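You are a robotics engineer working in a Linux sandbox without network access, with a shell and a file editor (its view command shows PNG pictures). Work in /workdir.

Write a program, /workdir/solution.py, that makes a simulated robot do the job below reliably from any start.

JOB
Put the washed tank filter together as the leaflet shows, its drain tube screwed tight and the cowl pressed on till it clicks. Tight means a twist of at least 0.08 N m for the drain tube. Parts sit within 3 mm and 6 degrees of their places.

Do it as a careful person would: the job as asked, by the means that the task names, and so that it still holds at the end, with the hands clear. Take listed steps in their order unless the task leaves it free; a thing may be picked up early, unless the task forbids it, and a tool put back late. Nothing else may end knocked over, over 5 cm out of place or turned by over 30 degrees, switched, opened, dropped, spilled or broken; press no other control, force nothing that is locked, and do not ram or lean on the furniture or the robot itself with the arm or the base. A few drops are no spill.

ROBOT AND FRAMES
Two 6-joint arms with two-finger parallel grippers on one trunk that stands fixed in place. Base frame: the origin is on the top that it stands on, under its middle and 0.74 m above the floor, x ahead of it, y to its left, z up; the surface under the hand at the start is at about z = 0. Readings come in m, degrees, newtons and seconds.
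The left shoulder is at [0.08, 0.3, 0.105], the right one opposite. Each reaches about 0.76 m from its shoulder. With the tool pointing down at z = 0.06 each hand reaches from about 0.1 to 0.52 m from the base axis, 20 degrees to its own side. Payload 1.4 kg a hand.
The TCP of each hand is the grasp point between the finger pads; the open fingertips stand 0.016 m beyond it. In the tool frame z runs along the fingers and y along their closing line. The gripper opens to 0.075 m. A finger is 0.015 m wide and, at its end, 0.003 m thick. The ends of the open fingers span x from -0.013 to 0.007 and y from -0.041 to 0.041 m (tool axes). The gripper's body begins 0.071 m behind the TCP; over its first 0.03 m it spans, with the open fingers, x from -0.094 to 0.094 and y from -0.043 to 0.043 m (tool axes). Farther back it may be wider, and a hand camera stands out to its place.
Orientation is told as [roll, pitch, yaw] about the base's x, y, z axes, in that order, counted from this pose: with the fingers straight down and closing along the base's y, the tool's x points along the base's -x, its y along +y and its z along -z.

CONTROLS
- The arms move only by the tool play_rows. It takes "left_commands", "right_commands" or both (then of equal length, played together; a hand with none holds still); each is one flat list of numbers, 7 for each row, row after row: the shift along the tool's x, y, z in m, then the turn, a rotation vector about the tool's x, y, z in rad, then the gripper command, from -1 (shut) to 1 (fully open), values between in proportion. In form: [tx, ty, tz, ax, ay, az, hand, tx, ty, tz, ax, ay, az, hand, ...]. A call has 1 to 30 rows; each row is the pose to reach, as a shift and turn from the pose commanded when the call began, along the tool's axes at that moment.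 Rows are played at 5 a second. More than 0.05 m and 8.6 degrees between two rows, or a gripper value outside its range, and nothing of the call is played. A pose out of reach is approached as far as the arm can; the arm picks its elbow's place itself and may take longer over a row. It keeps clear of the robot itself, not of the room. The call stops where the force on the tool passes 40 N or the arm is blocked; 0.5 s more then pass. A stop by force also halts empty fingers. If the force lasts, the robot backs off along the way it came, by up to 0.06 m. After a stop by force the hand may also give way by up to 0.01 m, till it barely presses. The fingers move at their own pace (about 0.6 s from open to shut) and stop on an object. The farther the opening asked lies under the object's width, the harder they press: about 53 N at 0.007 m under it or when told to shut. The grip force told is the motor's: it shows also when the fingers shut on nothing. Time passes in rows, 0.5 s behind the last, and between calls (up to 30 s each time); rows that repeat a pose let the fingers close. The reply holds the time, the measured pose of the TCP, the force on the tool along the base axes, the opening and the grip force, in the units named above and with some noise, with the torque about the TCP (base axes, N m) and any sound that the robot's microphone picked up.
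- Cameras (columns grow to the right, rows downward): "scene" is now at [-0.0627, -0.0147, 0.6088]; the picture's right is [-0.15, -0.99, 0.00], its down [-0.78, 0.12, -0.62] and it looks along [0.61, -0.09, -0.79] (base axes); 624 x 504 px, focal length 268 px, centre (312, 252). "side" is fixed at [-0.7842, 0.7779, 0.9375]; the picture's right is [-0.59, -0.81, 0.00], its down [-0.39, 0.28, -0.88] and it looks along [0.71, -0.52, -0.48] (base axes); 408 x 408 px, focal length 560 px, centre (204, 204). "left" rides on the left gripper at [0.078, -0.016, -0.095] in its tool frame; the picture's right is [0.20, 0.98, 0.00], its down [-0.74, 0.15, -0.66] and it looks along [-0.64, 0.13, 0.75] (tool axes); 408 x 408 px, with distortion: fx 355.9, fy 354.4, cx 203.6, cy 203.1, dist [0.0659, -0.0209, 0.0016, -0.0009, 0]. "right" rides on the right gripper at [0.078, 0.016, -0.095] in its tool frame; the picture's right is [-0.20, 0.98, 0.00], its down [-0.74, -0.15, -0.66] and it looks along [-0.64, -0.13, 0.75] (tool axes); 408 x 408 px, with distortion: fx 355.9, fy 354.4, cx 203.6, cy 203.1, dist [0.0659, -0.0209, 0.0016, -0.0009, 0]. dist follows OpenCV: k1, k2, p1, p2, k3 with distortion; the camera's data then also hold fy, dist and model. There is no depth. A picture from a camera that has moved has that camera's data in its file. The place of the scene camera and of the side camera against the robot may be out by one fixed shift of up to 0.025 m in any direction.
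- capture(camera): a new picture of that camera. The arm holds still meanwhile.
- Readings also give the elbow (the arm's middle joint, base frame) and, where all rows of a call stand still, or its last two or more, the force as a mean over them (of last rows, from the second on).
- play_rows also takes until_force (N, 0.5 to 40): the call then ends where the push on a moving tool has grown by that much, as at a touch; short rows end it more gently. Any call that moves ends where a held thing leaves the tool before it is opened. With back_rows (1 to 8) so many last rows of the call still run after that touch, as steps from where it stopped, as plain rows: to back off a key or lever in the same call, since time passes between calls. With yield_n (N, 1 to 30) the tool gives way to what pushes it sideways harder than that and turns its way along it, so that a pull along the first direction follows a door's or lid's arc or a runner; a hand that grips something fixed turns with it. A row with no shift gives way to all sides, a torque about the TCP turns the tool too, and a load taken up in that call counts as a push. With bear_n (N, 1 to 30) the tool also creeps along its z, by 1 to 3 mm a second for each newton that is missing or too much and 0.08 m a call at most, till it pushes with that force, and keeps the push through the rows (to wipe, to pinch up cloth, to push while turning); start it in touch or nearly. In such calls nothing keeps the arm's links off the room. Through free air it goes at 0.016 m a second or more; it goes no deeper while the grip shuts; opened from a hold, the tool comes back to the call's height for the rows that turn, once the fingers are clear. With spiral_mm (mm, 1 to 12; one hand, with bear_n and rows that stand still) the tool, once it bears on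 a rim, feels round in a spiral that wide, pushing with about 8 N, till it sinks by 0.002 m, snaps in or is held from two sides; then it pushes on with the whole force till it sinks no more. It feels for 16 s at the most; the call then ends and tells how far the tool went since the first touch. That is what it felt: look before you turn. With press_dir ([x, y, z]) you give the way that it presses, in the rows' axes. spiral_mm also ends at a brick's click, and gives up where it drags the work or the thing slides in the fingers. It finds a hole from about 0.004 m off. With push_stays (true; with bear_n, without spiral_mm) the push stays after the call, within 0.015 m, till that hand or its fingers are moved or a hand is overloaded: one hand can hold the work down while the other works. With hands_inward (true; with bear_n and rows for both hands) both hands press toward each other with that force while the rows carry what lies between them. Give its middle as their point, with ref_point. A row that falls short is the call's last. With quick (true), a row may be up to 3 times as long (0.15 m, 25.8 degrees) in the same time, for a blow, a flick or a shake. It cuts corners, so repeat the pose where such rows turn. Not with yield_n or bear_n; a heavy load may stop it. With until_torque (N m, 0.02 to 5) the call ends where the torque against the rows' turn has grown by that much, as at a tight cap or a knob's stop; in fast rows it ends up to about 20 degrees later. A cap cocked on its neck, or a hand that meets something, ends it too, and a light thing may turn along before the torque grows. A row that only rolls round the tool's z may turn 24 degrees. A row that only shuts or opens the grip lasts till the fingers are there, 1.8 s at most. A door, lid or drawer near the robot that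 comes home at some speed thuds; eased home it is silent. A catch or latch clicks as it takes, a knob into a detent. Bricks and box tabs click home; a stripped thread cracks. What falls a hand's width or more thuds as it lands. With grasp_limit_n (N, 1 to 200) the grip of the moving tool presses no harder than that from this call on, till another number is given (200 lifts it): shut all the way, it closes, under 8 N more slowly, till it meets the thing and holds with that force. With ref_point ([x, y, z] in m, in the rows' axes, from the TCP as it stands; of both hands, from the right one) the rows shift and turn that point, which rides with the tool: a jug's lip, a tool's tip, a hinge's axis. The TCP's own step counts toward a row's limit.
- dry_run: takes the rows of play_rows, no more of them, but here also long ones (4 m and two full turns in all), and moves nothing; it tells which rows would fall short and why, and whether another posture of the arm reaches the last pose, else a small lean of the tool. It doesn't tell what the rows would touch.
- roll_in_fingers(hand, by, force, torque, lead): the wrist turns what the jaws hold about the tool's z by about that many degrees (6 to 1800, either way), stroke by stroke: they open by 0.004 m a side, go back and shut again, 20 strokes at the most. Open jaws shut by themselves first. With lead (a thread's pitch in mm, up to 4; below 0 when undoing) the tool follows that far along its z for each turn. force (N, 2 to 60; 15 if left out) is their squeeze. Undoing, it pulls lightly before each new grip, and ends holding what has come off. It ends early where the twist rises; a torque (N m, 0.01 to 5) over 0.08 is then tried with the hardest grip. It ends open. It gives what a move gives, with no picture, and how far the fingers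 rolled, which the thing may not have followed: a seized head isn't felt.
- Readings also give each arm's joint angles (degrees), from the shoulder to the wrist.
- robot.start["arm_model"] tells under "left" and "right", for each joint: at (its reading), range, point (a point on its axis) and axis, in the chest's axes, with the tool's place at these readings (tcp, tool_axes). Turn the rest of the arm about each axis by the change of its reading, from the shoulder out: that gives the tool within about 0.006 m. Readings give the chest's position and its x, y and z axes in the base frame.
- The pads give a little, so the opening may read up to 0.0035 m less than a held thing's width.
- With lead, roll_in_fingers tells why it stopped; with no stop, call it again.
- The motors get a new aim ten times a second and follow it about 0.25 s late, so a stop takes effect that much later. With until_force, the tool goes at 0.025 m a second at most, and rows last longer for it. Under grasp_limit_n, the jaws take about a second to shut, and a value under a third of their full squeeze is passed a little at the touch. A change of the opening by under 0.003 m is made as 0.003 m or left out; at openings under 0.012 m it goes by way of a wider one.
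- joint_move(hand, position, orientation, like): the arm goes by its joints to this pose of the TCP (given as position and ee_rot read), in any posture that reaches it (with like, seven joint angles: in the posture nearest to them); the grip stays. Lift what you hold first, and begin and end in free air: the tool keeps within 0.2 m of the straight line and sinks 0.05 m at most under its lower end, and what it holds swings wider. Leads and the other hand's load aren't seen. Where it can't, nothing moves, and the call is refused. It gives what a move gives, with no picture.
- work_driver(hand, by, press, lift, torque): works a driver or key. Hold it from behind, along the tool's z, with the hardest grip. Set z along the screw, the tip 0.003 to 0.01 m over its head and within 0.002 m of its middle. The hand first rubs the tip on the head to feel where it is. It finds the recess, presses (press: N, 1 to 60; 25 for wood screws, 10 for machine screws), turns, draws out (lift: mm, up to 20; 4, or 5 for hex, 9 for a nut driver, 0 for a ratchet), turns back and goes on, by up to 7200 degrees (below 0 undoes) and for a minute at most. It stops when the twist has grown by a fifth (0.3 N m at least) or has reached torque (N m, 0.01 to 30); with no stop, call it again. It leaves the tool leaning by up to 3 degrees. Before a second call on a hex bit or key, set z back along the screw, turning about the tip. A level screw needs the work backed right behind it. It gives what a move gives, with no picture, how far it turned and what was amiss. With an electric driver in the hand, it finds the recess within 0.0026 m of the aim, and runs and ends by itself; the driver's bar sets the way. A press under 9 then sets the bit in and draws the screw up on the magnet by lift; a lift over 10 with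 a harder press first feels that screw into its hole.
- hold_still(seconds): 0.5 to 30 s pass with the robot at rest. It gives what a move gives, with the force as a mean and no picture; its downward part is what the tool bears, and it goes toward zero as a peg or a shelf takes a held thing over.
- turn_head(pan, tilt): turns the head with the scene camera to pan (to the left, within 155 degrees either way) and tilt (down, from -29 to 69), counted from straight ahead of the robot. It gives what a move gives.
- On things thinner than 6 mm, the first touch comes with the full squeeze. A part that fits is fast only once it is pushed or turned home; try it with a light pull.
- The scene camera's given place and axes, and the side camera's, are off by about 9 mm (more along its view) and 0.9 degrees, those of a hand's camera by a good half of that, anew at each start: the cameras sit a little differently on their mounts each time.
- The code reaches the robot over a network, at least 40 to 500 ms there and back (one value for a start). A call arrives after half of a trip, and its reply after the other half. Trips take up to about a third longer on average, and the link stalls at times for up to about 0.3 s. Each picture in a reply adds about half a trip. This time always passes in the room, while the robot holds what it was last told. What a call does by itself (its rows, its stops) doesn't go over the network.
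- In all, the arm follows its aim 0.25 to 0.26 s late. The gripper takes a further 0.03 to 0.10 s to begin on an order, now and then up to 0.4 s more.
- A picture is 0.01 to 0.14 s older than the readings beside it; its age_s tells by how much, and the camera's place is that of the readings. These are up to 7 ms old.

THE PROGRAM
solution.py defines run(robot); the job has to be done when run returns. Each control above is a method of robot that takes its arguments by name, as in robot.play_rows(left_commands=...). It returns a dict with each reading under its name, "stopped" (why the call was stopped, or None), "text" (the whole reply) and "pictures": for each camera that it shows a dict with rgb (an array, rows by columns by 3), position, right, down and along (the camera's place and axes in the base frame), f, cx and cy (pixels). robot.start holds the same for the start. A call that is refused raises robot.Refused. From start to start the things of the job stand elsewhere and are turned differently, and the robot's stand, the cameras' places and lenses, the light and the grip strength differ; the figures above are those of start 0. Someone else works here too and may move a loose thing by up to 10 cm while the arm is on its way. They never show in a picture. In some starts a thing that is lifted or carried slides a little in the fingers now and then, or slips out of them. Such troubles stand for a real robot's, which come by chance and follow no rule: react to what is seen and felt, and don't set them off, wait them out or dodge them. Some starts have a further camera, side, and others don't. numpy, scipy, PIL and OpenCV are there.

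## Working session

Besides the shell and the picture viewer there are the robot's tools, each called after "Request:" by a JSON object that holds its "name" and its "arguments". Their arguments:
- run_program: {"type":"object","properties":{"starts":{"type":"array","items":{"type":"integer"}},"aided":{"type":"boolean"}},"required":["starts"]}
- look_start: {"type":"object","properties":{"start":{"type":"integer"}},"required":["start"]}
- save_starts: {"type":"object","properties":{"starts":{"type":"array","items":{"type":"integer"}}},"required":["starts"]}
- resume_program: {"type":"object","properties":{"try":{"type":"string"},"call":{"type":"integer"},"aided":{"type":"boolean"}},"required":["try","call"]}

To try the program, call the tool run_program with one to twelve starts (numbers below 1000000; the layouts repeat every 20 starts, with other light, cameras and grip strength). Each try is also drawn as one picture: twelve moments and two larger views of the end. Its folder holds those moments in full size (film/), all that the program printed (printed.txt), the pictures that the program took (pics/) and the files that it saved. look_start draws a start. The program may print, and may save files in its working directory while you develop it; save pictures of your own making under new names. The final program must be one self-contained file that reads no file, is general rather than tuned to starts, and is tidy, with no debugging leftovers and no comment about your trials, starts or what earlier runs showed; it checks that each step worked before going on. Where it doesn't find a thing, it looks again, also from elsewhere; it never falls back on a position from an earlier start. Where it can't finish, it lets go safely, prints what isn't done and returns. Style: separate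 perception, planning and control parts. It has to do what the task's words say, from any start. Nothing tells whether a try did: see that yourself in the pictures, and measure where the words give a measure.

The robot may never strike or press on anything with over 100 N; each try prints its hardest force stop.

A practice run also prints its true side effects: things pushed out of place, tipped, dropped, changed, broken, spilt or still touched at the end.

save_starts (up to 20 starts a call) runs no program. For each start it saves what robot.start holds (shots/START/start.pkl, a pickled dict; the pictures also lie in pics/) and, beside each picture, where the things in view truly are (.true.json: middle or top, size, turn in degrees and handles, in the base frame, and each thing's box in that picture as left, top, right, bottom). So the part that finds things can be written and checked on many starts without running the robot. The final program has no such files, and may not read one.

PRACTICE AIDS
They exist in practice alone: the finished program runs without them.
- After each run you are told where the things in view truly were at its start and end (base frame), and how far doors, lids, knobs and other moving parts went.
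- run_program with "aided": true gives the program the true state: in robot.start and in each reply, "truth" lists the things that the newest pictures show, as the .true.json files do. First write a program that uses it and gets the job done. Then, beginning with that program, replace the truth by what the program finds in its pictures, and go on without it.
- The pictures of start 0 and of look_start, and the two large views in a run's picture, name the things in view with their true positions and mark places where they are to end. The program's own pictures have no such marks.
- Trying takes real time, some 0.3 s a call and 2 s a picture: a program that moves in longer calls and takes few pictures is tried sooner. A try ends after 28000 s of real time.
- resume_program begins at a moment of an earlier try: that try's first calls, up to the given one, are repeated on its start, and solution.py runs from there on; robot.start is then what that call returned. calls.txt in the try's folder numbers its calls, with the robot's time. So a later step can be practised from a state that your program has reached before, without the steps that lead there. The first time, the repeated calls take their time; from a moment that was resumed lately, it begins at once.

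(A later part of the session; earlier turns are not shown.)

View /tmp/a.png

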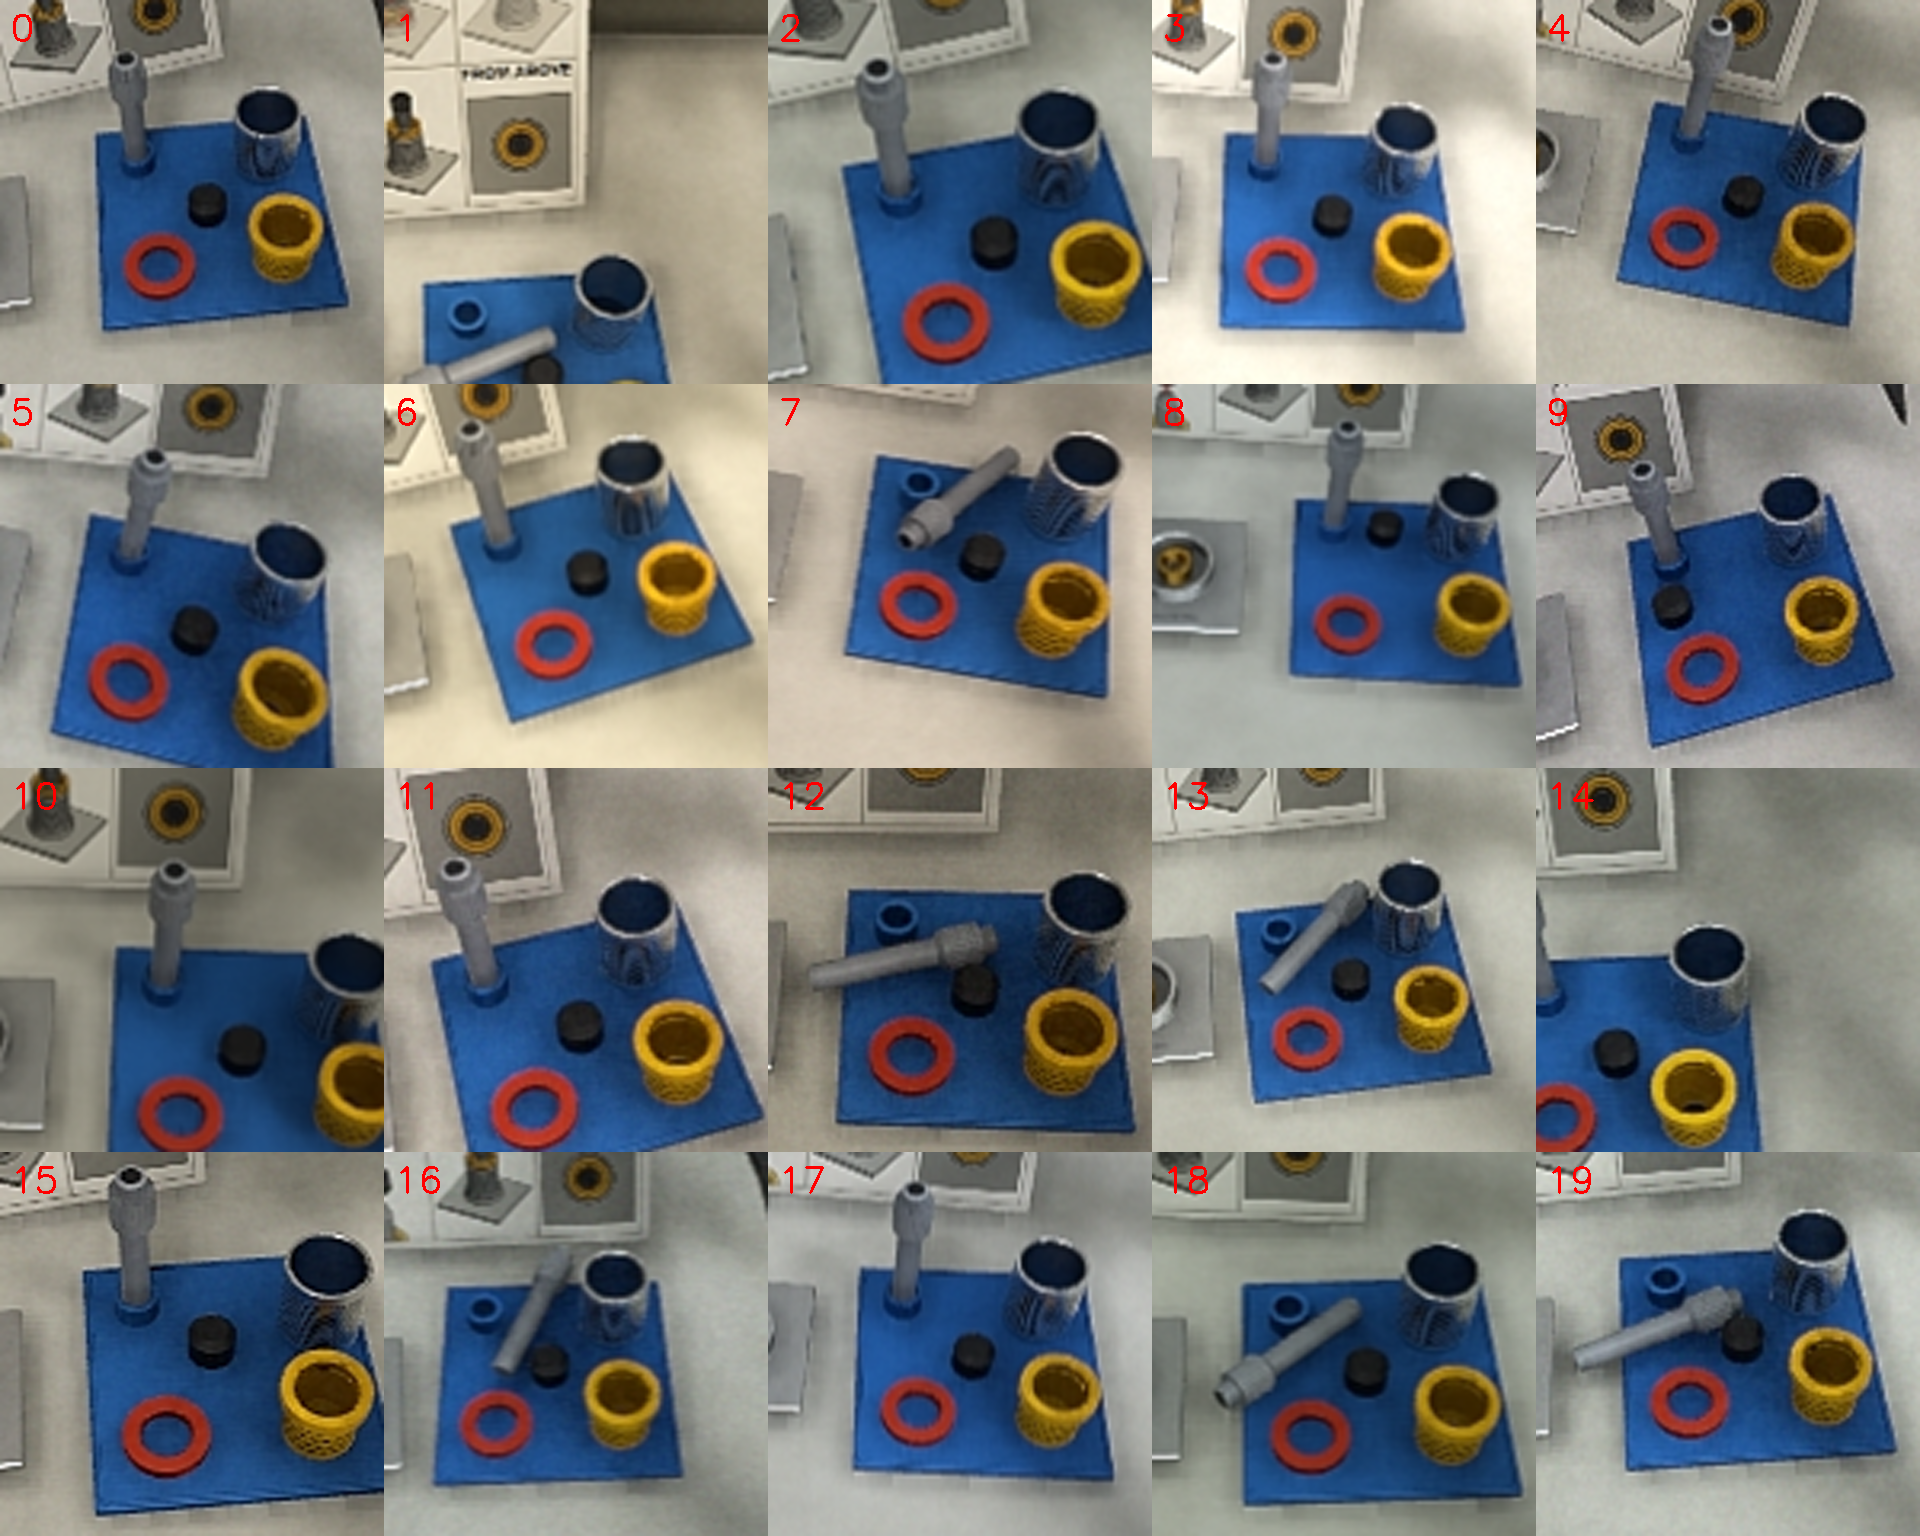

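View /tmp/c.png

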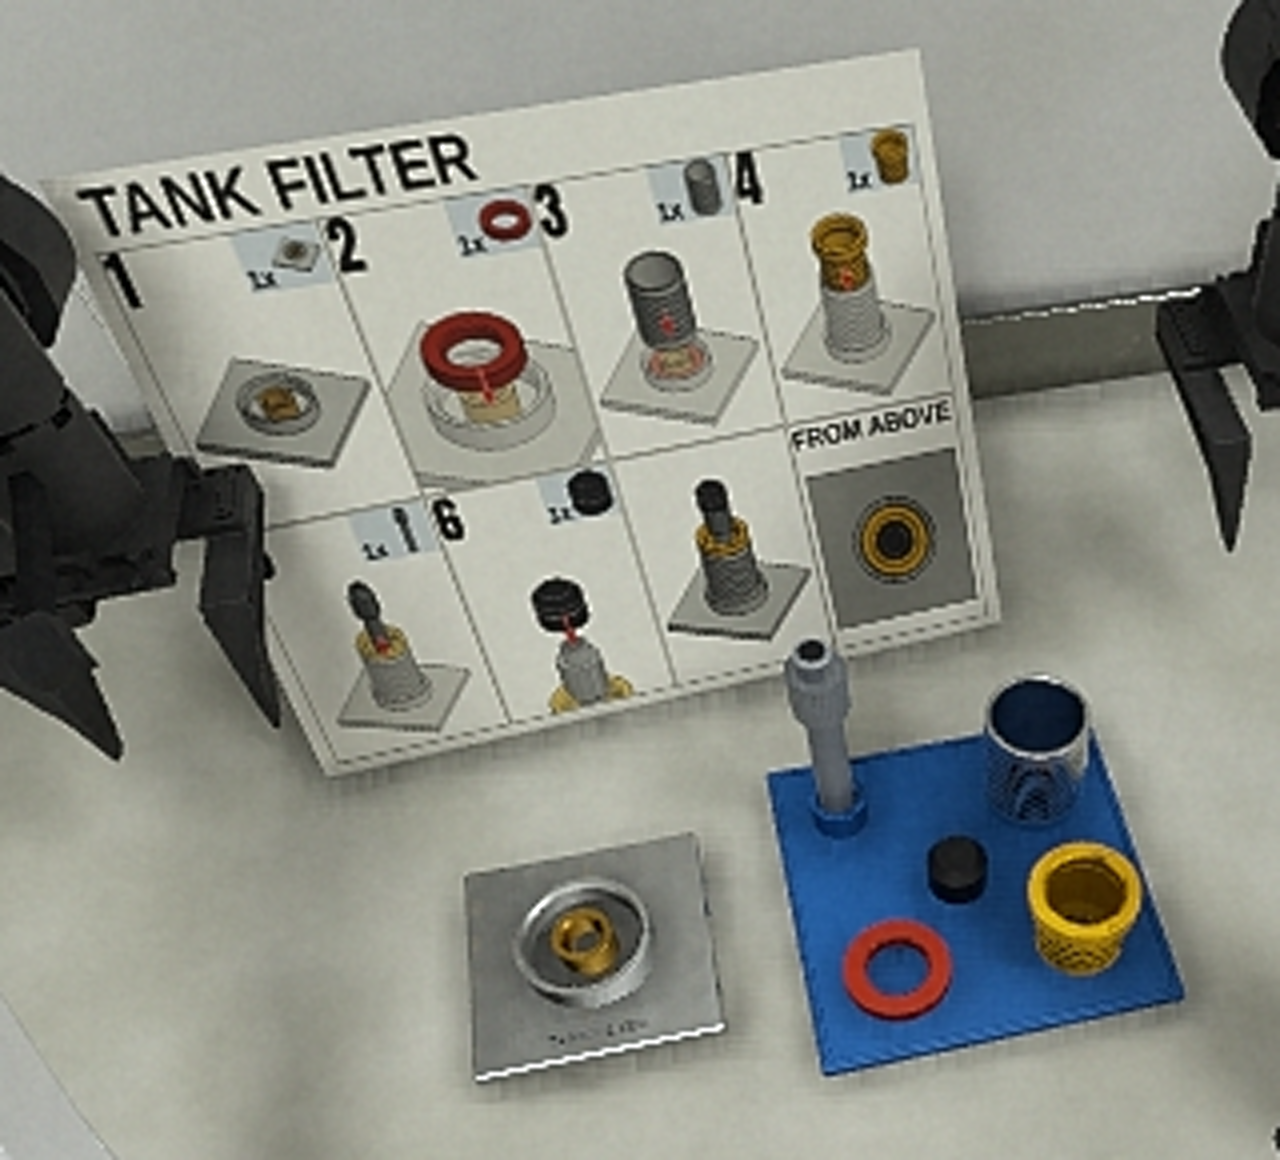

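```bash
cd /workdir; cat > solution.py <<'E'
import json, time, os
def run(robot):
    s = robot.start
    print(os.getcwd())
    print([k for k in s])
    json.dump(s.get('truth'), open('truth0.json','w'), default=str)
    print(s['text'][:3000])
    t=time.time()
    r = robot.play_rows(right_commands=[0,0,-0.02,0,0,0,1]*3)
    print(time.time()-t, r['text'], list(r['pictures']))
    t=time.time()
    r = robot.capture(camera='scene')
    print(time.time()-t, r['text'], list(r['pictures']), list(r))
    r = robot.dry_run(right_commands=[0,0,-0.2,0,0,0,1])
    print(r)
    print([m for m in dir(robot) if not m.startswith('__')])
E
```

```text
(no output)
```

Request:
{"name": "run_program", "arguments": {"starts": [0], "aided": true}}

```text
start 0: the program ran to its end; ended at 2 s after 3 calls; force stops 0; side effects: none; picture: runs/003_start0/film.png
truly, at the start (base frame, m): 
truly, at the end (base frame, m): 
 'left_position', 'left_ee_rot', 'left_ft_force', 'left_wrist_torque', 'left_finger_gap', 'left_grip_force', 'left_joint angles', 'left_elbow', 'right_position', 'right_ee_rot', 'right_ft_force', 'right_wrist_torque', 'right_finger_gap', 'right_grip_force', 'right_joint angles', 'right_elbow', 'chest position', 'chest axes', 'head pan, tilt', 'truth', 'pictures', 'arm_model']
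clock: 0.0
left_position: [0.3964, 0.2967, 0.1168]
left_ee_rot: [-0.3, 0.9, -0.1]
left_ft_force: [-0.3, 0.3, -0.2]
left_wrist_torque: [-0.03, 0.0, -0.02]
left_finger_gap: 0.0749
left_grip_force: 0.0
left_joint angles: [0.4, 25.1, 0.0, 75.8, 79.9, 89.7, 0.3]
left_elbow: [0.192, 0.2989, 0.3439]
right_position: [0.3962, -0.2968, 0.1218]
right_ee_rot: [0.3, 1.6, 0.1]
right_ft_force: [-0.7, -0.1, -0.1]
right_wrist_torque: [-0.03, -0.01, 0.01]
right_finger_gap: 0.0749
right_grip_force: 0.0
right_joint angles: [0.4, 25.9, 0.0, 73.7, 82.0, 89.7, 0.3]
right_elbow: [0.1949, -0.299, 0.343]
chest position: [0.0, 0.0002, 0.1052]
chest axes: [[1.0, 0.0, 0.0], [0.0, 1.0, 0.0], [0.0, 0.0, 1.0]]
head pan, tilt: [-8.6, 52.0]
0.7440121173858643 clock: 1.3
left_position: [0.3964, 0.2965, 0.1168]
left_ee_rot: [-0.3, 0.9, -0.1]
left_ft_force: [-0.3, -0.7, -0.7]
left_mean force: [-0.13, -0.09, 0.26]
left_wrist_torque: [0.03, 0.03, 0.01]
left_finger_gap: 0.0749
left_grip_force: 0.1
left_joint angles: [0.4, 25.1, 0.0, 75.8, 79.9, 89.7, 0.3]
left_elbow: [0.192, 0.2989, 0.3439]
right_position: [0.395, -0.2962, 0.1424]
right_ee_rot: [0.3, 1.4, 0.1]
right_ft_force: [-2.2, 0.5, -2.0]
right_mean force: [-4.79, 0.25, -2.58]
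right_wrist_torque: [0.01, -0.02, 0.02]
right_finger_gap: 0.0749
right_grip_force: 0.1
right_joint angles: [0.4, 26.0, 0.0, 68.8, 86.6, 89.7, 0.3]
right_elbow: [0.196, -0.2991, 0.342]
right joints allow a turn about the tool's z of: [120.0, -120.0]
chest position: [0.0, 0.0002, 0.1052]
chest axes: [[1.0, 0.0, 0.0], [0.0, 1.0, 0.0], [0.0, 0.0, 1.0]]
head pan, tilt: [-8.6, 52.0] []
0.8358113765716553 taken ['scene'] ['stopped', 'text', 'taken', 'truth', 'pictures']
{'stopped': None, 'text': 'right hand would fall short: row 1 (row 1: joint 4 at its end (1 is at the shoulder); short by 0.197 m and 0.0 degrees; no clear posture reaches the last pose from here)', 'right hand would fall short': 'row 1 (row 1: joint 4 at its end (1 is at the shoulder); short by 0.197 m and 0.0 degrees; no clear posture reaches the last pose from here)', 'truth': [], 'pictures': {}}
['Refused', '_answer', '_n', 'start']
```

```bash
cd /workdir; ls -R runs/003_start0; cat runs/003_start0/calls.txt; head -3 runs/003_start0/printed.txt; cat runs/003_start0/truth0.json; for c in left right side; do cat shots/5/pics/000_$c.true.json; echo; done
```

```text
runs/003_start0:
calls.txt
film
film.png
pics
printed.txt
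solution.py
truth0.json

runs/003_start0/film:
00_0s.png
01_0s.png
02_0s.png
03_2s.png
04_2s.png
05_2s.png
06_2s.png
07_2s.png
08_2s.png
09_2s.png
10_2s.png
11_2s.png

runs/003_start0/pics:
000_left.json
000_left.png
000_right.json
000_right.png
000_scene.json
000_scene.png
000_side.json
000_side.png
002_scene.json
002_scene.png
1 1.3 s play_rows
2 1.6 s capture
3 2.0 s dry_run
/workdir/runs/003_start0
['stopped', 'text', 'clock', 'left_position', 'left_ee_rot', 'left_ft_force', 'left_wrist_torque', 'left_finger_gap', 'left_grip_force', 'left_joint angles', 'left_elbow', 'right_position', 'right_ee_rot', 'right_ft_force', 'right_wrist_torque', 'right_finger_gap', 'right_grip_force', 'right_joint angles', 'right_elbow', 'chest position', 'chest axes', 'head pan, tilt', 'truth', 'pictures', 'arm_model']
clock: 0.0
[]{"time_s": 0.0, "things": [{"name": "sump seal", "centre": [0.273, -0.03, 0.013], "size": [0.058, 0.058, 0.01], "yaw": 90.0, "tilt": 0, "foot_top_z": [0.008, 0.018]}, {"name": "mesh filter", "centre": [0.375, -0.132, 0.043], "size": [0.058, 0.058, 0.07], "yaw": 90.0, "tilt": 0, "foot_top_z": [0.008, 0.078]}, {"name": "crumb basket", "centre": [0.273, -0.132, 0.034], "size": [0.058, 0.058, 0.051], "yaw": 90.0, "tilt": 0, "foot_top_z": [0.008, 0.059]}, {"name": "drain tube", "centre": [0.383, -0.018, 0.077], "size": [0.03, 0.03, 0.138], "yaw": 90.0, "tilt": 0, "foot_top_z": [0.008, 0.146]}, {"name": "tube cowl", "centre": [0.325, -0.075, 0.021], "size": [0.034, 0.034, 0.026], "yaw": 90.0, "tilt": 0, "foot_top_z": [0.008, 0.034]}, {"name": "filter sump", "centre": [0.325, 0.13, 0.014], "size": [0.13, 0.13, 0.028], "yaw": -90.0, "tilt": 0, "foot_top_z": [0.0, 0.028], "box": [-6, -5, 24, 34]}, {"name": "blue filter board", "centre": [0.325, -0.08, 0.014], "size": [0.2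, 0.2, 0.028], "yaw": -90.0, "tilt": 0, "foot_top_z": [0.0, 0.028]}, {"name": "leaflet", "centre": [0.573, 0.089, 0.133], "size": [0.42, 0.193, 0.265], "yaw": -83.0, "tilt": 0, "foot_top_z": [0.0, 0.265], "box": [-6, 144, 173, 399]}, {"name": "amber water glass", "centre": [0.348, -0.584, 0.041], "size": [0.058, 0.058, 0.074], "yaw": 90.0, "tilt": 180, "foot_top_z": [0.004, 0.078]}, {"name": "wash jet", "centre": [0.326, 0.6, 0.023], "size": [0.019, 0.019, 0.026], "yaw": 90.0, "tilt": 0, "foot_top_z": [0.01, 0.036]}, {"name": "wash jet", "centre": [0.264, 0.6, 0.023], "size": [0.019, 0.019, 0.026], "yaw": 90.0, "tilt": 0, "foot_top_z": [0.01, 0.036]}, {"name": "blue jet board", "centre": [0.295, 0.63, 0.01], "size": [0.125, 0.25, 0.019], "yaw": -90.0, "tilt": 0, "foot_top_z": [0.0, 0.019]}, {"name": "wash jet", "centre": [0.202, 0.6, 0.023], "size": [0.019, 0.019, 0.026], "yaw": 90.0, "tilt": 0, "foot_top_z": [0.01, 0.036]}, {"name": "wash jet", "centre": [0.326, 0.66, 0.023], "size": [0.019, 0.019, 0.026], "yaw": 90.0, "tilt": 0, "foot_top_z": [0.01, 0.036]}, {"name": "green water glass", "centre": [0.152, -0.584, 0.044], "size": [0.058, 0.058, 0.08], "yaw": 90.0, "tilt": 180, "foot_top_z": [0.004, 0.084]}, {"name": "drive jet", "centre": [0.264, 0.66, 0.023], "size": [0.019, 0.019, 0.026], "yaw": 90.0, "tilt": 0, "foot_top_z": [0.01, 0.036]}]}
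{"time_s": 0.0, "things": [{"name": "sump seal", "centre": [0.273, -0.03, 0.013], "size": [0.058, 0.058, 0.01], "yaw": 90.0, "tilt": 0, "foot_top_z": [0.008, 0.018]}, {"name": "mesh filter", "centre": [0.375, -0.132, 0.043], "size": [0.058, 0.058, 0.07], "yaw": 90.0, "tilt": 0, "foot_top_z": [0.008, 0.078]}, {"name": "crumb basket", "centre": [0.273, -0.132, 0.034], "size": [0.058, 0.058, 0.051], "yaw": 90.0, "tilt": 0, "foot_top_z": [0.008, 0.059]}, {"name": "drain tube", "centre": [0.383, -0.018, 0.077], "size": [0.03, 0.03, 0.138], "yaw": 90.0, "tilt": 0, "foot_top_z": [0.008, 0.146]}, {"name": "tube cowl", "centre": [0.325, -0.075, 0.021], "size": [0.034, 0.034, 0.026], "yaw": 90.0, "tilt": 0, "foot_top_z": [0.008, 0.034]}, {"name": "filter sump", "centre": [0.325, 0.13, 0.014], "size": [0.13, 0.13, 0.028], "yaw": -90.0, "tilt": 0, "foot_top_z": [0.0, 0.028]}, {"name": "blue filter board", "centre": [0.325, -0.08, 0.014], "size": [0.2, 0.2, 0.028], "yaw": -90.0, "tilt": 0, "foot_top_z": [0.0, 0.028], "box": [385, -4, 412, 102]}, {"name": "leaflet", "centre": [0.573, 0.089, 0.133], "size": [0.42, 0.193, 0.265], "yaw": -83.0, "tilt": 0, "foot_top_z": [0.0, 0.265]}, {"name": "amber water glass", "centre": [0.348, -0.584, 0.041], "size": [0.058, 0.058, 0.074], "yaw": 90.0, "tilt": 180, "foot_top_z": [0.004, 0.078]}, {"name": "wash jet", "centre": [0.326, 0.6, 0.023], "size": [0.019, 0.019, 0.026], "yaw": 90.0, "tilt": 0, "foot_top_z": [0.01, 0.036]}, {"name": "wash jet", "centre": [0.264, 0.6, 0.023], "size": [0.019, 0.019, 0.026], "yaw": 90.0, "tilt": 0, "foot_top_z": [0.01, 0.036]}, {"name": "blue jet board", "centre": [0.295, 0.63, 0.01], "size": [0.125, 0.25, 0.019], "yaw": -90.0, "tilt": 0, "foot_top_z": [0.0, 0.019]}, {"name": "wash jet", "centre": [0.202, 0.6, 0.023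], "size": [0.019, 0.019, 0.026], "yaw": 90.0, "tilt": 0, "foot_top_z": [0.01, 0.036]}, {"name": "wash jet", "centre": [0.326, 0.66, 0.023], "size": [0.019, 0.019, 0.026], "yaw": 90.0, "tilt": 0, "foot_top_z": [0.01, 0.036]}, {"name": "green water glass", "centre": [0.152, -0.584, 0.044], "size": [0.058, 0.058, 0.08], "yaw": 90.0, "tilt": 180, "foot_top_z": [0.004, 0.084]}, {"name": "drive jet", "centre": [0.264, 0.66, 0.023], "size": [0.019, 0.019, 0.026], "yaw": 90.0, "tilt": 0, "foot_top_z": [0.01, 0.036]}]}
{"time_s": 0.0, "things": [{"name": "sump seal", "centre": [0.273, -0.03, 0.013], "size": [0.058, 0.058, 0.01], "yaw": 90.0, "tilt": 0, "foot_top_z": [0.008, 0.018], "box": [205, 258, 232, 283]}, {"name": "mesh filter", "centre": [0.375, -0.132, 0.043], "size": [0.058, 0.058, 0.07], "yaw": 90.0, "tilt": 0, "foot_top_z": [0.008, 0.078], "box": [199, 193, 224, 230]}, {"name": "crumb basket", "centre": [0.273, -0.132, 0.034], "size": [0.058, 0.058, 0.051], "yaw": 90.0, "tilt": 0, "foot_top_z": [0.008, 0.059], "box": [234, 219, 260, 251]}, {"name": "drain tube", "centre": [0.383, -0.018, 0.077], "size": [0.03, 0.03, 0.138], "yaw": 90.0, "tilt": 0, "foot_top_z": [0.008, 0.146], "box": [167, 208, 183, 248]}, {"name": "tube cowl", "centre": [0.325, -0.075, 0.021], "size": [0.034, 0.034, 0.026], "yaw": 90.0, "tilt": 0, "foot_top_z": [0.008, 0.034], "box": [205, 235, 220, 252]}, {"name": "filter sump", "centre": [0.325, 0.13, 0.014], "size": [0.13, 0.13, 0.028], "yaw": -90.0, "tilt": 0, "foot_top_z": [0.0, 0.028], "box": [118, 272, 195, 354]}, {"name": "blue filter board", "centre": [0.325, -0.08, 0.014], "size": [0.2, 0.2, 0.028], "yaw": -90.0, "tilt": 0, "foot_top_z": [0.0, 0.028], "box": [154, 208, 273, 301]}, {"name": "leaflet", "centre": [0.573, 0.089, 0.133], "size":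 [0.42, 0.193, 0.265], "yaw": -83.0, "tilt": 0, "foot_top_z": [0.0, 0.265], "box": [0, 92, 172, 278]}, {"name": "amber water glass", "centre": [0.348, -0.584, 0.041], "size": [0.058, 0.058, 0.074], "yaw": 90.0, "tilt": 180, "foot_top_z": [0.004, 0.078], "box": [303, 108, 324, 139]}, {"name": "wash jet", "centre": [0.326, 0.6, 0.023], "size": [0.019, 0.019, 0.026], "yaw": 90.0, "tilt": 0, "foot_top_z": [0.01, 0.036]}, {"name": "wash jet", "centre": [0.264, 0.6, 0.023], "size": [0.019, 0.019, 0.026], "yaw": 90.0, "tilt": 0, "foot_top_z": [0.01, 0.036]}, {"name": "blue jet board", "centre": [0.295, 0.63, 0.01], "size": [0.125, 0.25, 0.019], "yaw": -90.0, "tilt": 0, "foot_top_z": [0.0, 0.019]}, {"name": "wash jet", "centre": [0.202, 0.6, 0.023], "size": [0.019, 0.019, 0.026], "yaw": 90.0, "tilt": 0, "foot_top_z": [0.01, 0.036]}, {"name": "wash jet", "centre": [0.326, 0.66, 0.023], "size": [0.019, 0.019, 0.026], "yaw": 90.0, "tilt": 0, "foot_top_z": [0.01, 0.036]}, {"name": "green water glass", "centre": [0.152, -0.584, 0.044], "size": [0.058, 0.058, 0.08], "yaw": 90.0, "tilt": 180, "foot_top_z": [0.004, 0.084], "box": [371, 135, 393, 169]}, {"name": "drive jet", "centre": [0.264, 0.66, 0.023], "size": [0.019, 0.019, 0.026], "yaw": 90.0, "tilt": 0, "foot_top_z": [0.01, 0.036]}]}
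```

View /workdir/runs/003_start0/film.png

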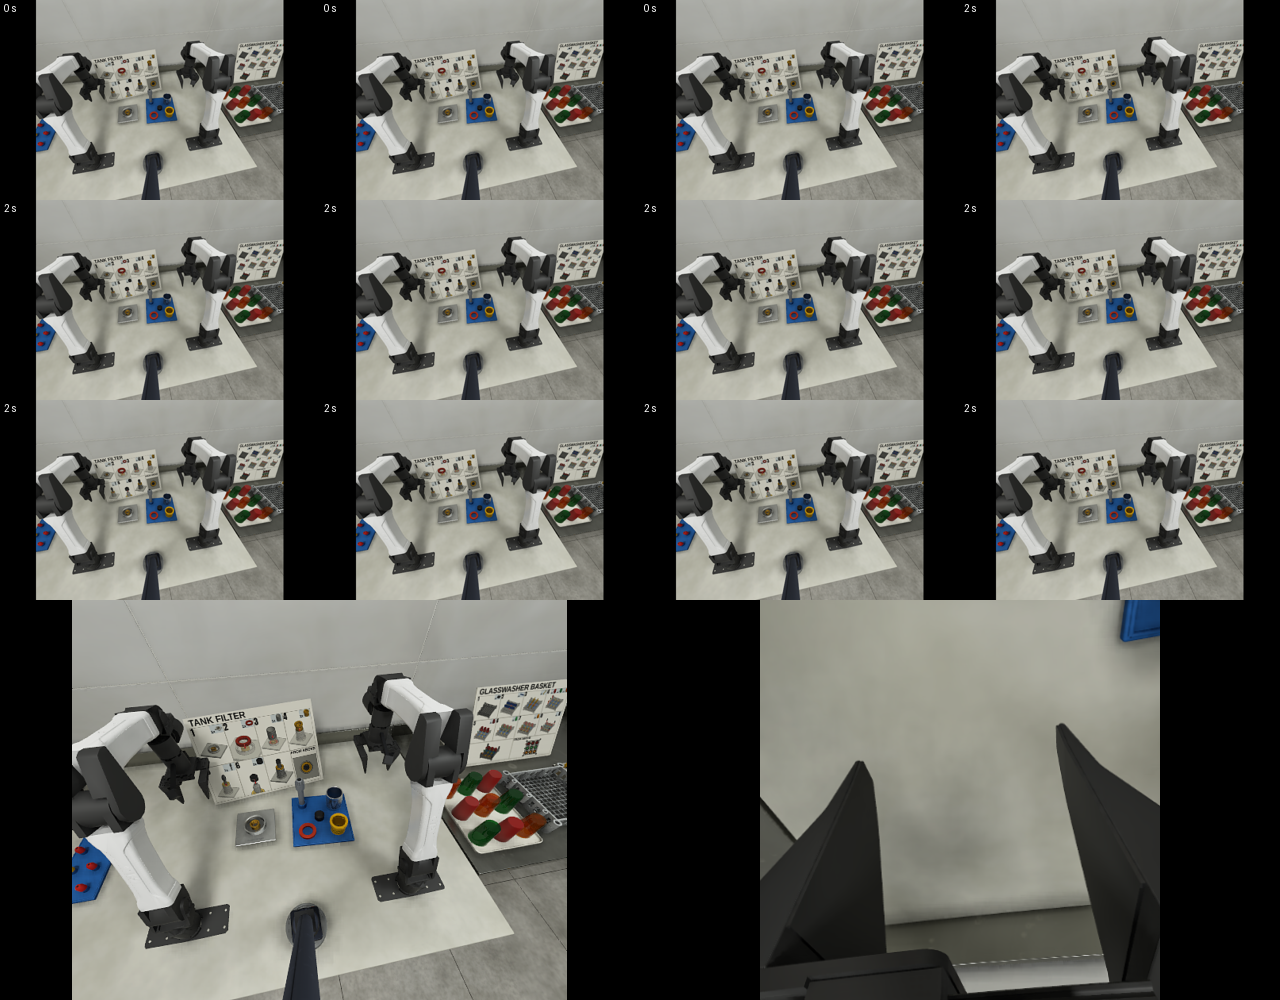

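Request:
{"name": "save_starts", "arguments": {"starts": [20,21,22,23,24,25,26,27,28,29,30,31,32,33,34,35,36,37,38,39]}}

```text
shots/20: start.pkl, 
shots/21: start.pkl, 
shots/22: start.pkl, 
shots/23: start.pkl, 
shots/24: start.pkl, 
shots/25: start.pkl, 
shots/26: start.pkl, 
shots/27: start.pkl, 
shots/28: start.pkl, 
shots/29: start.pkl, 
shots/30: start.pkl, 
shots/31: start.pkl, 
shots/32: start.pkl, 
shots/33: start.pkl, 
shots/34: start.pkl, 
shots/35: start.pkl, 
shots/36: start.pkl, 
shots/37: start.pkl, 
shots/38: start.pkl, 
shots/39: start.pkl, 
```

```bash
cd /workdir; cat > tools/lay.py <<'E'
import cv2,numpy as np,pickle,sys,os
def back(c,u,v,z):
    d=c['along']+c['right']*(u-c['cx'])/c['f']+c['down']*(v-c['cy'])/c['f']
    return c['position']+d*(z-c['position'][2])/d[2]
ims=[]
for s in range(40):
    d=pickle.load(open(f'shots/{s}/start.pkl','rb'))
    c=d['pictures']['scene']
    # top view
    X,Y=np.meshgrid(np.arange(0.62,0.05,-0.0015),np.arange(0.3,-0.27,-0.0015),indexing='ij')
    P=np.stack([X,Y,0*X+0.008],-1)-c['position']
    u=c['cx']+c['f']*(P@c['right'])/(P@c['along']);v=c['cy']+c['f']*(P@c['down'])/(P@c['along'])
    im=cv2.remap(c['rgb'][:,:,::-1].copy(),u.astype('f'),v.astype('f'),cv2.INTER_CUBIC)
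    for x in (0.2,0.3,0.4,0.5): cv2.line(im,(0,int((0.62-x)/0.0015)),(400,int((0.62-x)/0.0015)),(0,255,0),1)
    for y in (-.2,-.1,0,0.1,0.2): cv2.line(im,(int((0.3-y)/0.0015),0),(int((0.3-y)/0.0015),400),(0,255,0),1)
    cv2.putText(im,str(s)+(' S' if 'side' in d['pictures'] else ''),(10,40),0,1.2,(0,0,255),2)
    ims.append(im)
cv2.imwrite('/tmp/a.png',np.vstack([np.hstack(ims[i*5:i*5+5]) for i in range(4)]))
cv2.imwrite('/tmp/b.png',np.vstack([np.hstack(ims[20+i*5:20+i*5+5]) for i in range(4)]))
E
python3 tools/lay.py
```

```text
(no output)
```

View /tmp/b.png

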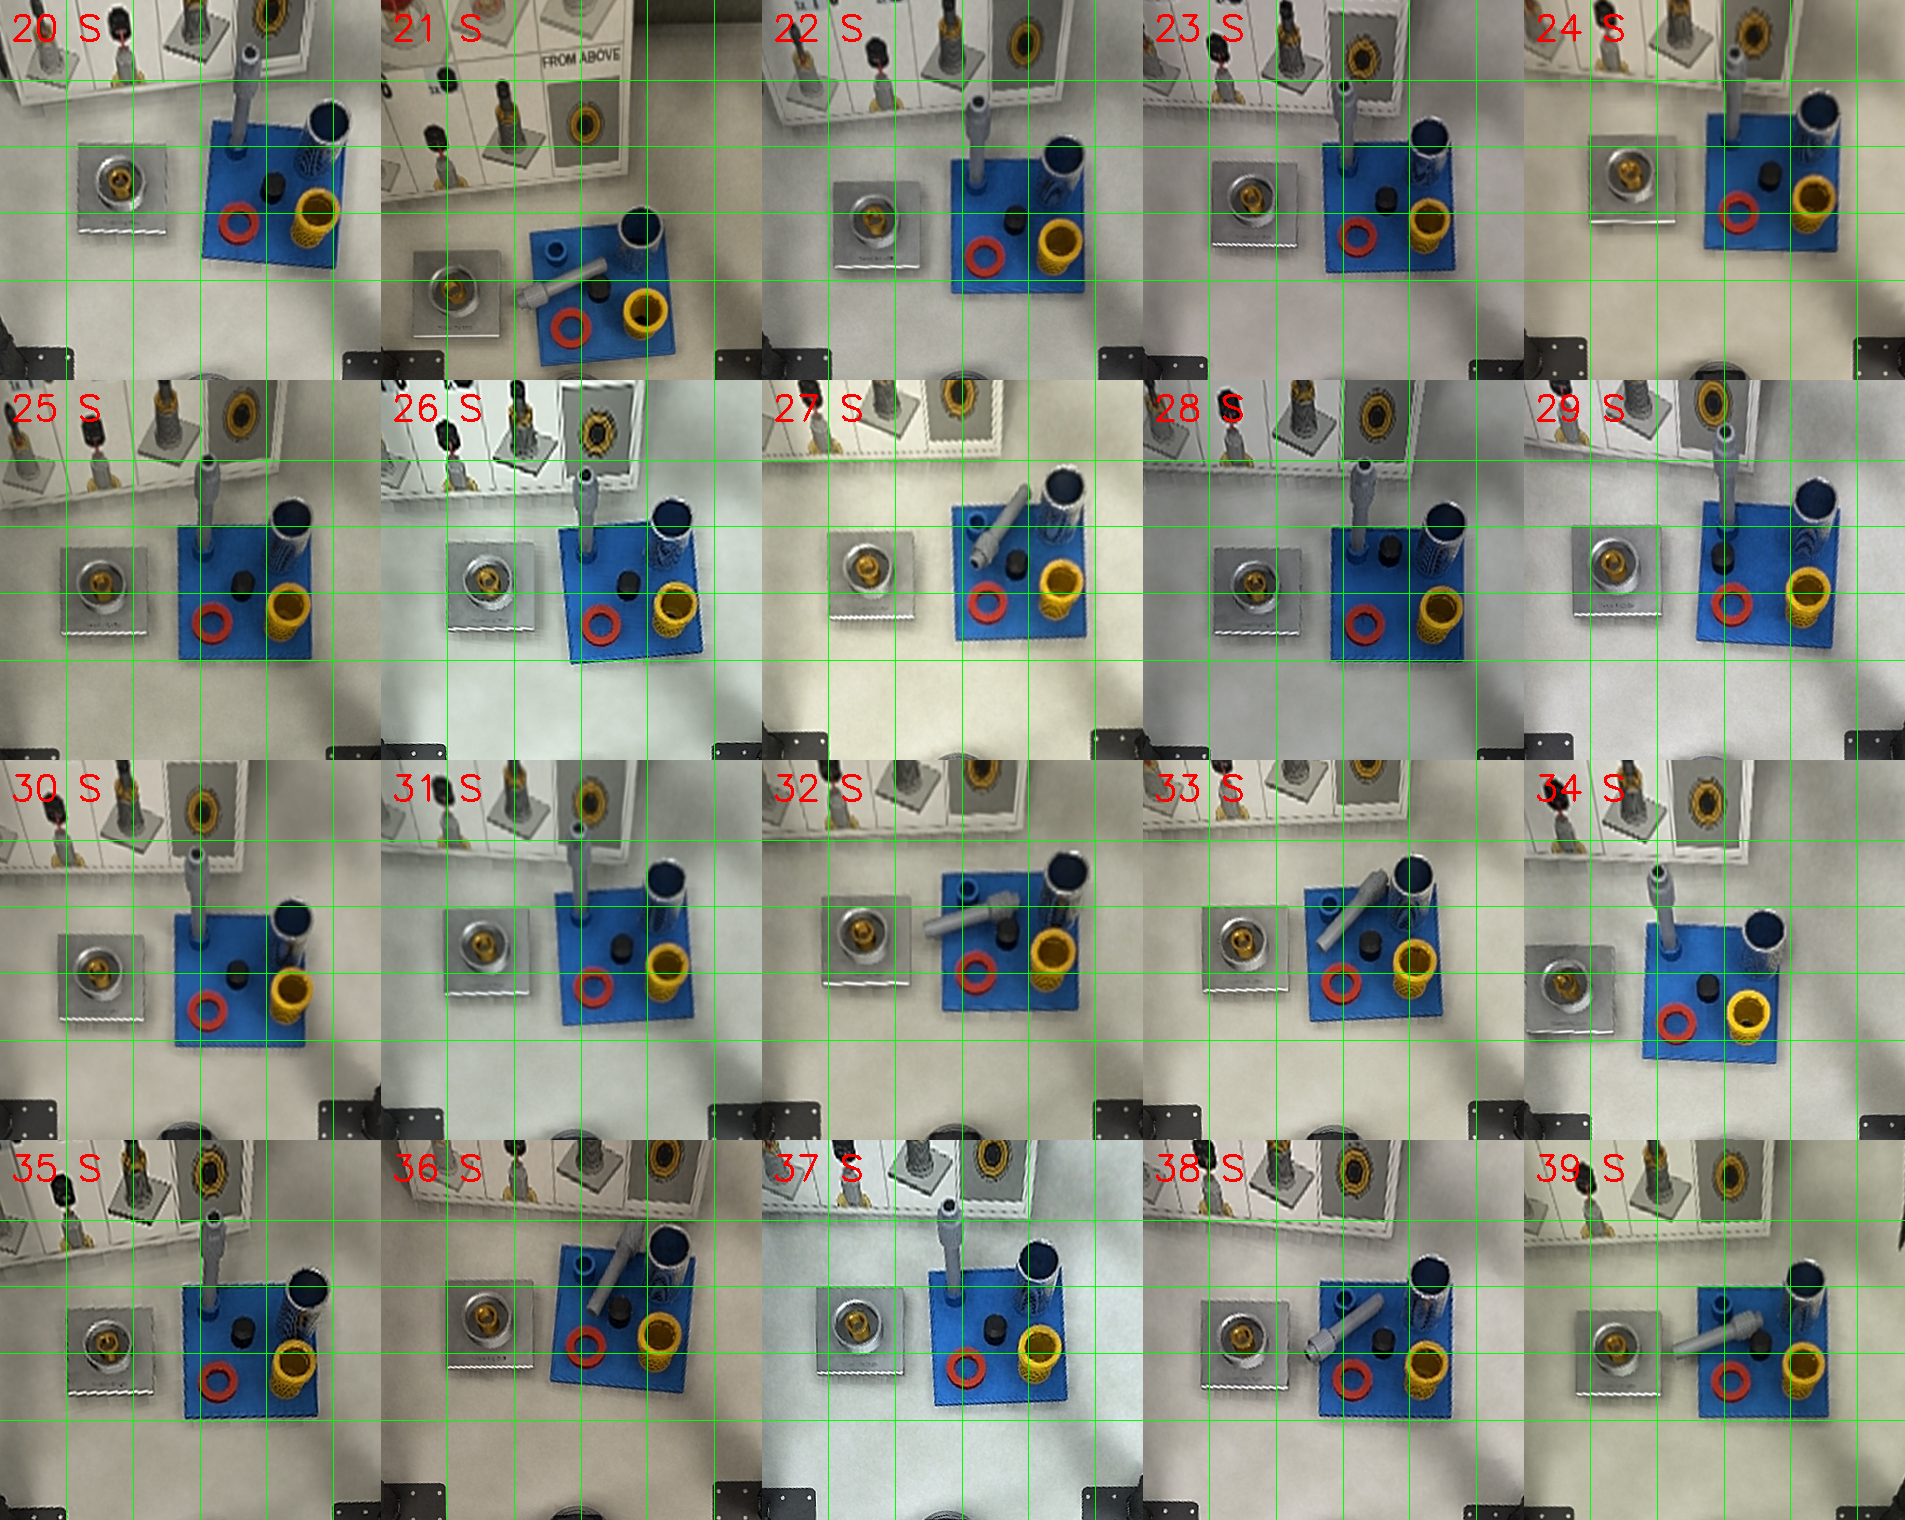

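```bash
cd /workdir
mkdir -p dev; cat > dev/lib0.py <<'E'
import numpy as np, pickle, json, time, math
from scipy.spatial.transform import Rotation as Rot
DOWN = np.diag([-1., 1., -1.])
def rpy2R(rpy): return Rot.from_euler('xyz', rpy, degrees=True).as_matrix() @ DOWN
def R2rpy(R): return Rot.from_matrix(R @ DOWN).as_euler('xyz', degrees=True)
def T_(R, p):
    T = np.eye(4); T[:3, :3] = R; T[:3, 3] = p; return T
def rv(v): return Rot.from_rotvec(v).as_matrix()
def logR(R): return Rot.from_matrix(R).as_rotvec()
IDX = [0, 1, 3, 4, 5, 6]
class Kin:
    def __init__(s, start, hand):
        m = start['arm_model'][hand]
        c = np.array(start['chest position'])
        s.at = np.radians(m['at'])[IDX]; s.rng = np.radians(m['range'])[IDX]
        s.pt = np.array(m['point'])[IDX] + c; s.ax = np.array(m['axis'])[IDX]
        s.ax /= np.linalg.norm(s.ax, axis=1)[:, None]
        R = np.array(m['tool_axes']).T; u, _, vt = np.linalg.svd(R)
        s.T0 = T_(u @ vt, np.array(m['tcp']) + c)
    def chain(s, q):
        T = np.eye(4); pts = []; axs = []
        for i in range(6):
            pts.append(T[:3, :3] @ s.pt[i] + T[:3, 3]); axs.append(T[:3, :3] @ s.ax[i])
            R = rv(s.ax[i] * (q[i] - s.at[i]))
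            T = T @ T_(R, s.pt[i] - R @ s.pt[i])
        return T @ s.T0, np.array(pts), np.array(axs)
    def fk(s, q): return s.chain(q)[0]
    def jac(s, q):
        T, p, a = s.chain(q)
        return T, np.vstack([np.cross(a, T[:3, 3] - p).T, a.T])
    def ik(s, G, q=None):
        q = s.at.copy() if q is None else q.copy()
        for _ in range(60):
            T, J = s.jac(q)
            e = np.r_[G[:3, 3] - T[:3, 3], logR(G[:3, :3] @ T[:3, :3].T)]
            if np.abs(e).max() < 1e-6: break
            d = J.T @ np.linalg.solve(J @ J.T + 1e-5 * np.eye(6), e)
            q += d * min(1, 0.3 / np.abs(d).max())
        ok = np.abs(e).max() < 1e-4
        return q, (np.degrees(min((q - s.rng[:, 0]).min(), (s.rng[:, 1] - q).min())) if ok else -99)
def Rtool(az, tilt, roll=0):
    """fingers lean by tilt toward azimuth az; roll about tool z"""
    return rv([0, 0, np.radians(az)]) @ rv([0, -np.radians(tilt), 0]) @ DOWN @ rv([0, 0, np.radians(roll)])
class Dev:
    def __init__(s, robot):
        s.r = robot; s.last = robot.start; s.log = []; s.grip = {'left': 1, 'right': 1}
        s.cmd = {h: s.pose(h) for h in ('left', 'right')}
    def pose(s, h, r=None):
        r = r or s.last
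        return T_(rpy2R(r[h + '_ee_rot']), r[h + '_position'])
    def note(s, r):
        s.last = r
        if r.get('stopped'): print('STOPPED', r['stopped'])
        return r
    def jmove(s, h, R, p):
        r = s.r.joint_move(hand=h, position=[float(x) for x in p], orientation=[float(x) for x in R2rpy(R)])
        s.cmd[h] = T_(R, p); return s.note(r)
    def rows(s, h, poses, grips=None, **kw):
        C = np.linalg.inv(s.cmd[h]); out = []
        for i, P in enumerate(poses):
            D = C @ P
            out += list(D[:3, 3]) + list(logR(D[:3, :3])) + [s.grip[h] if grips is None else grips[i]]
        r = s.r.play_rows(**{h + '_commands': [float(x) for x in out]}, **kw)
        s.cmd[h] = poses[-1]
        if grips is not None: s.grip[h] = grips[-1]
        return s.note(r)
    def line(s, h, R, p, step=0.025, ang=6, hold=1, **kw):
        A = s.cmd[h]; w = logR(R @ A[:3, :3].T); d = np.array(p) - A[:3, 3]
        n = max(1, int(np.ceil(max(np.linalg.norm(d) / step, np.degrees(np.linalg.norm(w)) / ang))))
        P = [T_(rv(w * k / n) @ A[:3, :3], A[:3, 3] + d * k / n) for k in range(1, n + 1)]
        P += [P[-1]] * hold
        for i in range(0, len(P), 30): r = s.rows(h, P[i:i + 30], **kw)
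        return r
    def setgrip(s, h, g, n=4, **kw): return s.rows(h, [s.cmd[h]] * n, [g] * n, **kw)
    def shot(s, cam, tag=''):
        p = s.r.capture(camera=cam)['pictures'][cam]
        s.log.append(dict(cam=cam, tag=tag, pic=p, read={k: v for k, v in s.last.items() if k not in ('pictures', 'arm_model')}, cmd=dict(s.cmd)))
        return p
    def show(s, h):
        r = s.last; P = s.pose(h)
        print(h, 'err mm', np.round((P[:3, 3] - s.cmd[h][:3, 3]) * 1000, 1), 'deg', np.round(np.degrees(logR(P[:3, :3] @ s.cmd[h][:3, :3].T)), 1), 'q', r[h + '_joint angles'], 'F', r[h + '_ft_force'], 'gap', r[h + '_finger_gap'], r[h+'_grip_force'])
    def save(s): pickle.dump(s.log, open('log.pkl', 'wb'))
E
cat > /tmp/t.py <<'E'
import sys; sys.path.insert(0,'dev')
from lib0 import *
st=pickle.load(open('shots/5/start.pkl','rb'))
np.set_printoptions(precision=4,suppress=True,linewidth=150)
for h in ('left','right'):
    k=Kin(st,h)
    q=np.radians([0,0,90,90,90,0])
    T,p,a=k.chain(q); print(h,T,p,a,sep='\n')
k=Kin(st,'right')
for p,az,t in [((0.30,-0.13,0.12),35,0),((0.3,-0.05,0.17),45,20),((0.325,0.13,0.08),58,30),((0.325,0.13,0.12),58,30),((0.325,0.13,0.22),58,45),((0.30,0.24,0.12),66,45)]:
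    q,m=k.ik(T_(Rtool(az,t),p)); print(p,np.degrees(q),m)
E
python3 /tmp/t.py
```

```text
left
[[-1.      0.0001  0.      0.2809]
 [ 0.0001  1.     -0.      0.2998]
 [-0.     -0.     -1.      0.1888]
 [ 0.      0.      0.      1.    ]]
[[0.06   0.2998 0.0642]
 [0.08   0.2997 0.1051]
 [0.0799 0.2998 0.3692]
 [0.325  0.2998 0.4291]
 [0.3645 0.2998 0.3552]
 [0.3249 0.2998 0.3198]]
[[ 0.  0. -1.]
 [ 0.  1.  0.]
 [ 0.  1.  0.]
 [ 0.  1.  0.]
 [ 1. -0.  0.]
 [-0.  0.  1.]]
right
[[-1.     -0.0001  0.      0.281 ]
 [-0.0001  1.     -0.0001 -0.3002]
 [-0.     -0.0001 -1.      0.1889]
 [ 0.      0.      0.      1.    ]]
[[ 0.06   -0.3002  0.0642]
 [ 0.08   -0.3001  0.1051]
 [ 0.0799 -0.3002  0.3692]
 [ 0.325  -0.3001  0.4291]
 [ 0.3645 -0.3002  0.3551]
 [ 0.325  -0.3002  0.3198]]
[[ 0.      0.      1.    ]
 [-0.0001  1.      0.    ]
 [-0.0001  1.      0.    ]
 [-0.0001  1.      0.    ]
 [-1.     -0.0001 -0.    ]
 [ 0.     -0.0001 -1.    ]]
(0.3, -0.13, 0.12) [35.2864 14.4699 89.4006 76.1316 89.9939  0.2928] 11.868406837869951
(0.3, -0.05, 0.17) [46.2358  8.18   85.4469 66.3795 90.4188  1.1673] 21.620509334042836
(0.325, 0.13, 0.08) [58.3926 34.9532 71.4072 43.6423 90.1935  0.3455] 44.35770061483467
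(0.325, 0.13, 0.12) [58.3926 35.3424 61.6824 52.9779 90.1935  0.3455] 35.02212358904895
(0.325, 0.13, 0.22) [58.4321 23.4969 63.2631 48.2429 90.3042  0.31  ] 39.75713670412061
(0.3, 0.24, 0.12) [66.0429 43.3426 54.9884 36.671  90.029   0.0348] 51.32896455409871
```

```bash
cd /workdir; cat > dev/e1.py <<'E'
def run(robot):
    d = Dev(robot)
    R, L = 'right', 'left'
    robot.turn_head(pan=0, tilt=56)
    d.shot('scene')
    r = d.jmove(R, Rtool(20, 10), (0.30, -0.25, 0.17)); d.show(R); print(r['text'])
    for az, t, p in [(35, 10, (0.28, -0.13, 0.17)), (35, 0, (0.27, -0.13, 0.14)), (35, 0, (0.273, -0.132, 0.09)), (35, -10, (0.26, -0.14, 0.09)),
                     (50, 0, (0.26, -0.04, 0.12)), (50, 0, (0.273, -0.03, 0.06)), (50, 0, (0.30, -0.06, 0.11)), (30, 0, (0.36, -0.135, 0.12)), (30, 20, (0.3, -0.16, 0.2))]:
        d.line(R, Rtool(az, t), p); d.show(R); d.shot(R)
    d.shot('scene')
    for g in (0.5, 0, -0.5, -1, 1):
        d.setgrip(R, g); d.show(R); d.shot(R)
    d.line(R, Rtool(0, 10), (0.3, -0.3, 0.17))
    d.jmove(L, Rtool(-20, 10), (0.30, 0.25, 0.15)); d.show(L)
    for az, t, p in [(-32, 0, (0.30, 0.146, 0.13)), (-32, 0, (0.32, 0.135, 0.09)), (-32, 0, (0.325, 0.13, 0.055)), (-32, -15, (0.325, 0.13, 0.06)), (-32, 25, (0.30, 0.14, 0.06)), (-32, 20, (0.30, 0.14, 0.15)),
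                     (-45, 30, (0.33, 0.04, 0.15)), (-45, 45, (0.34, 0.03, 0.11))]:
        d.line(L, Rtool(az, t), p); d.show(L); d.shot(L)
    d.shot('scene'); d.shot('side')
    d.save()
E
cat dev/lib0.py dev/e1.py > solution.py
```

```text
(no output)
```

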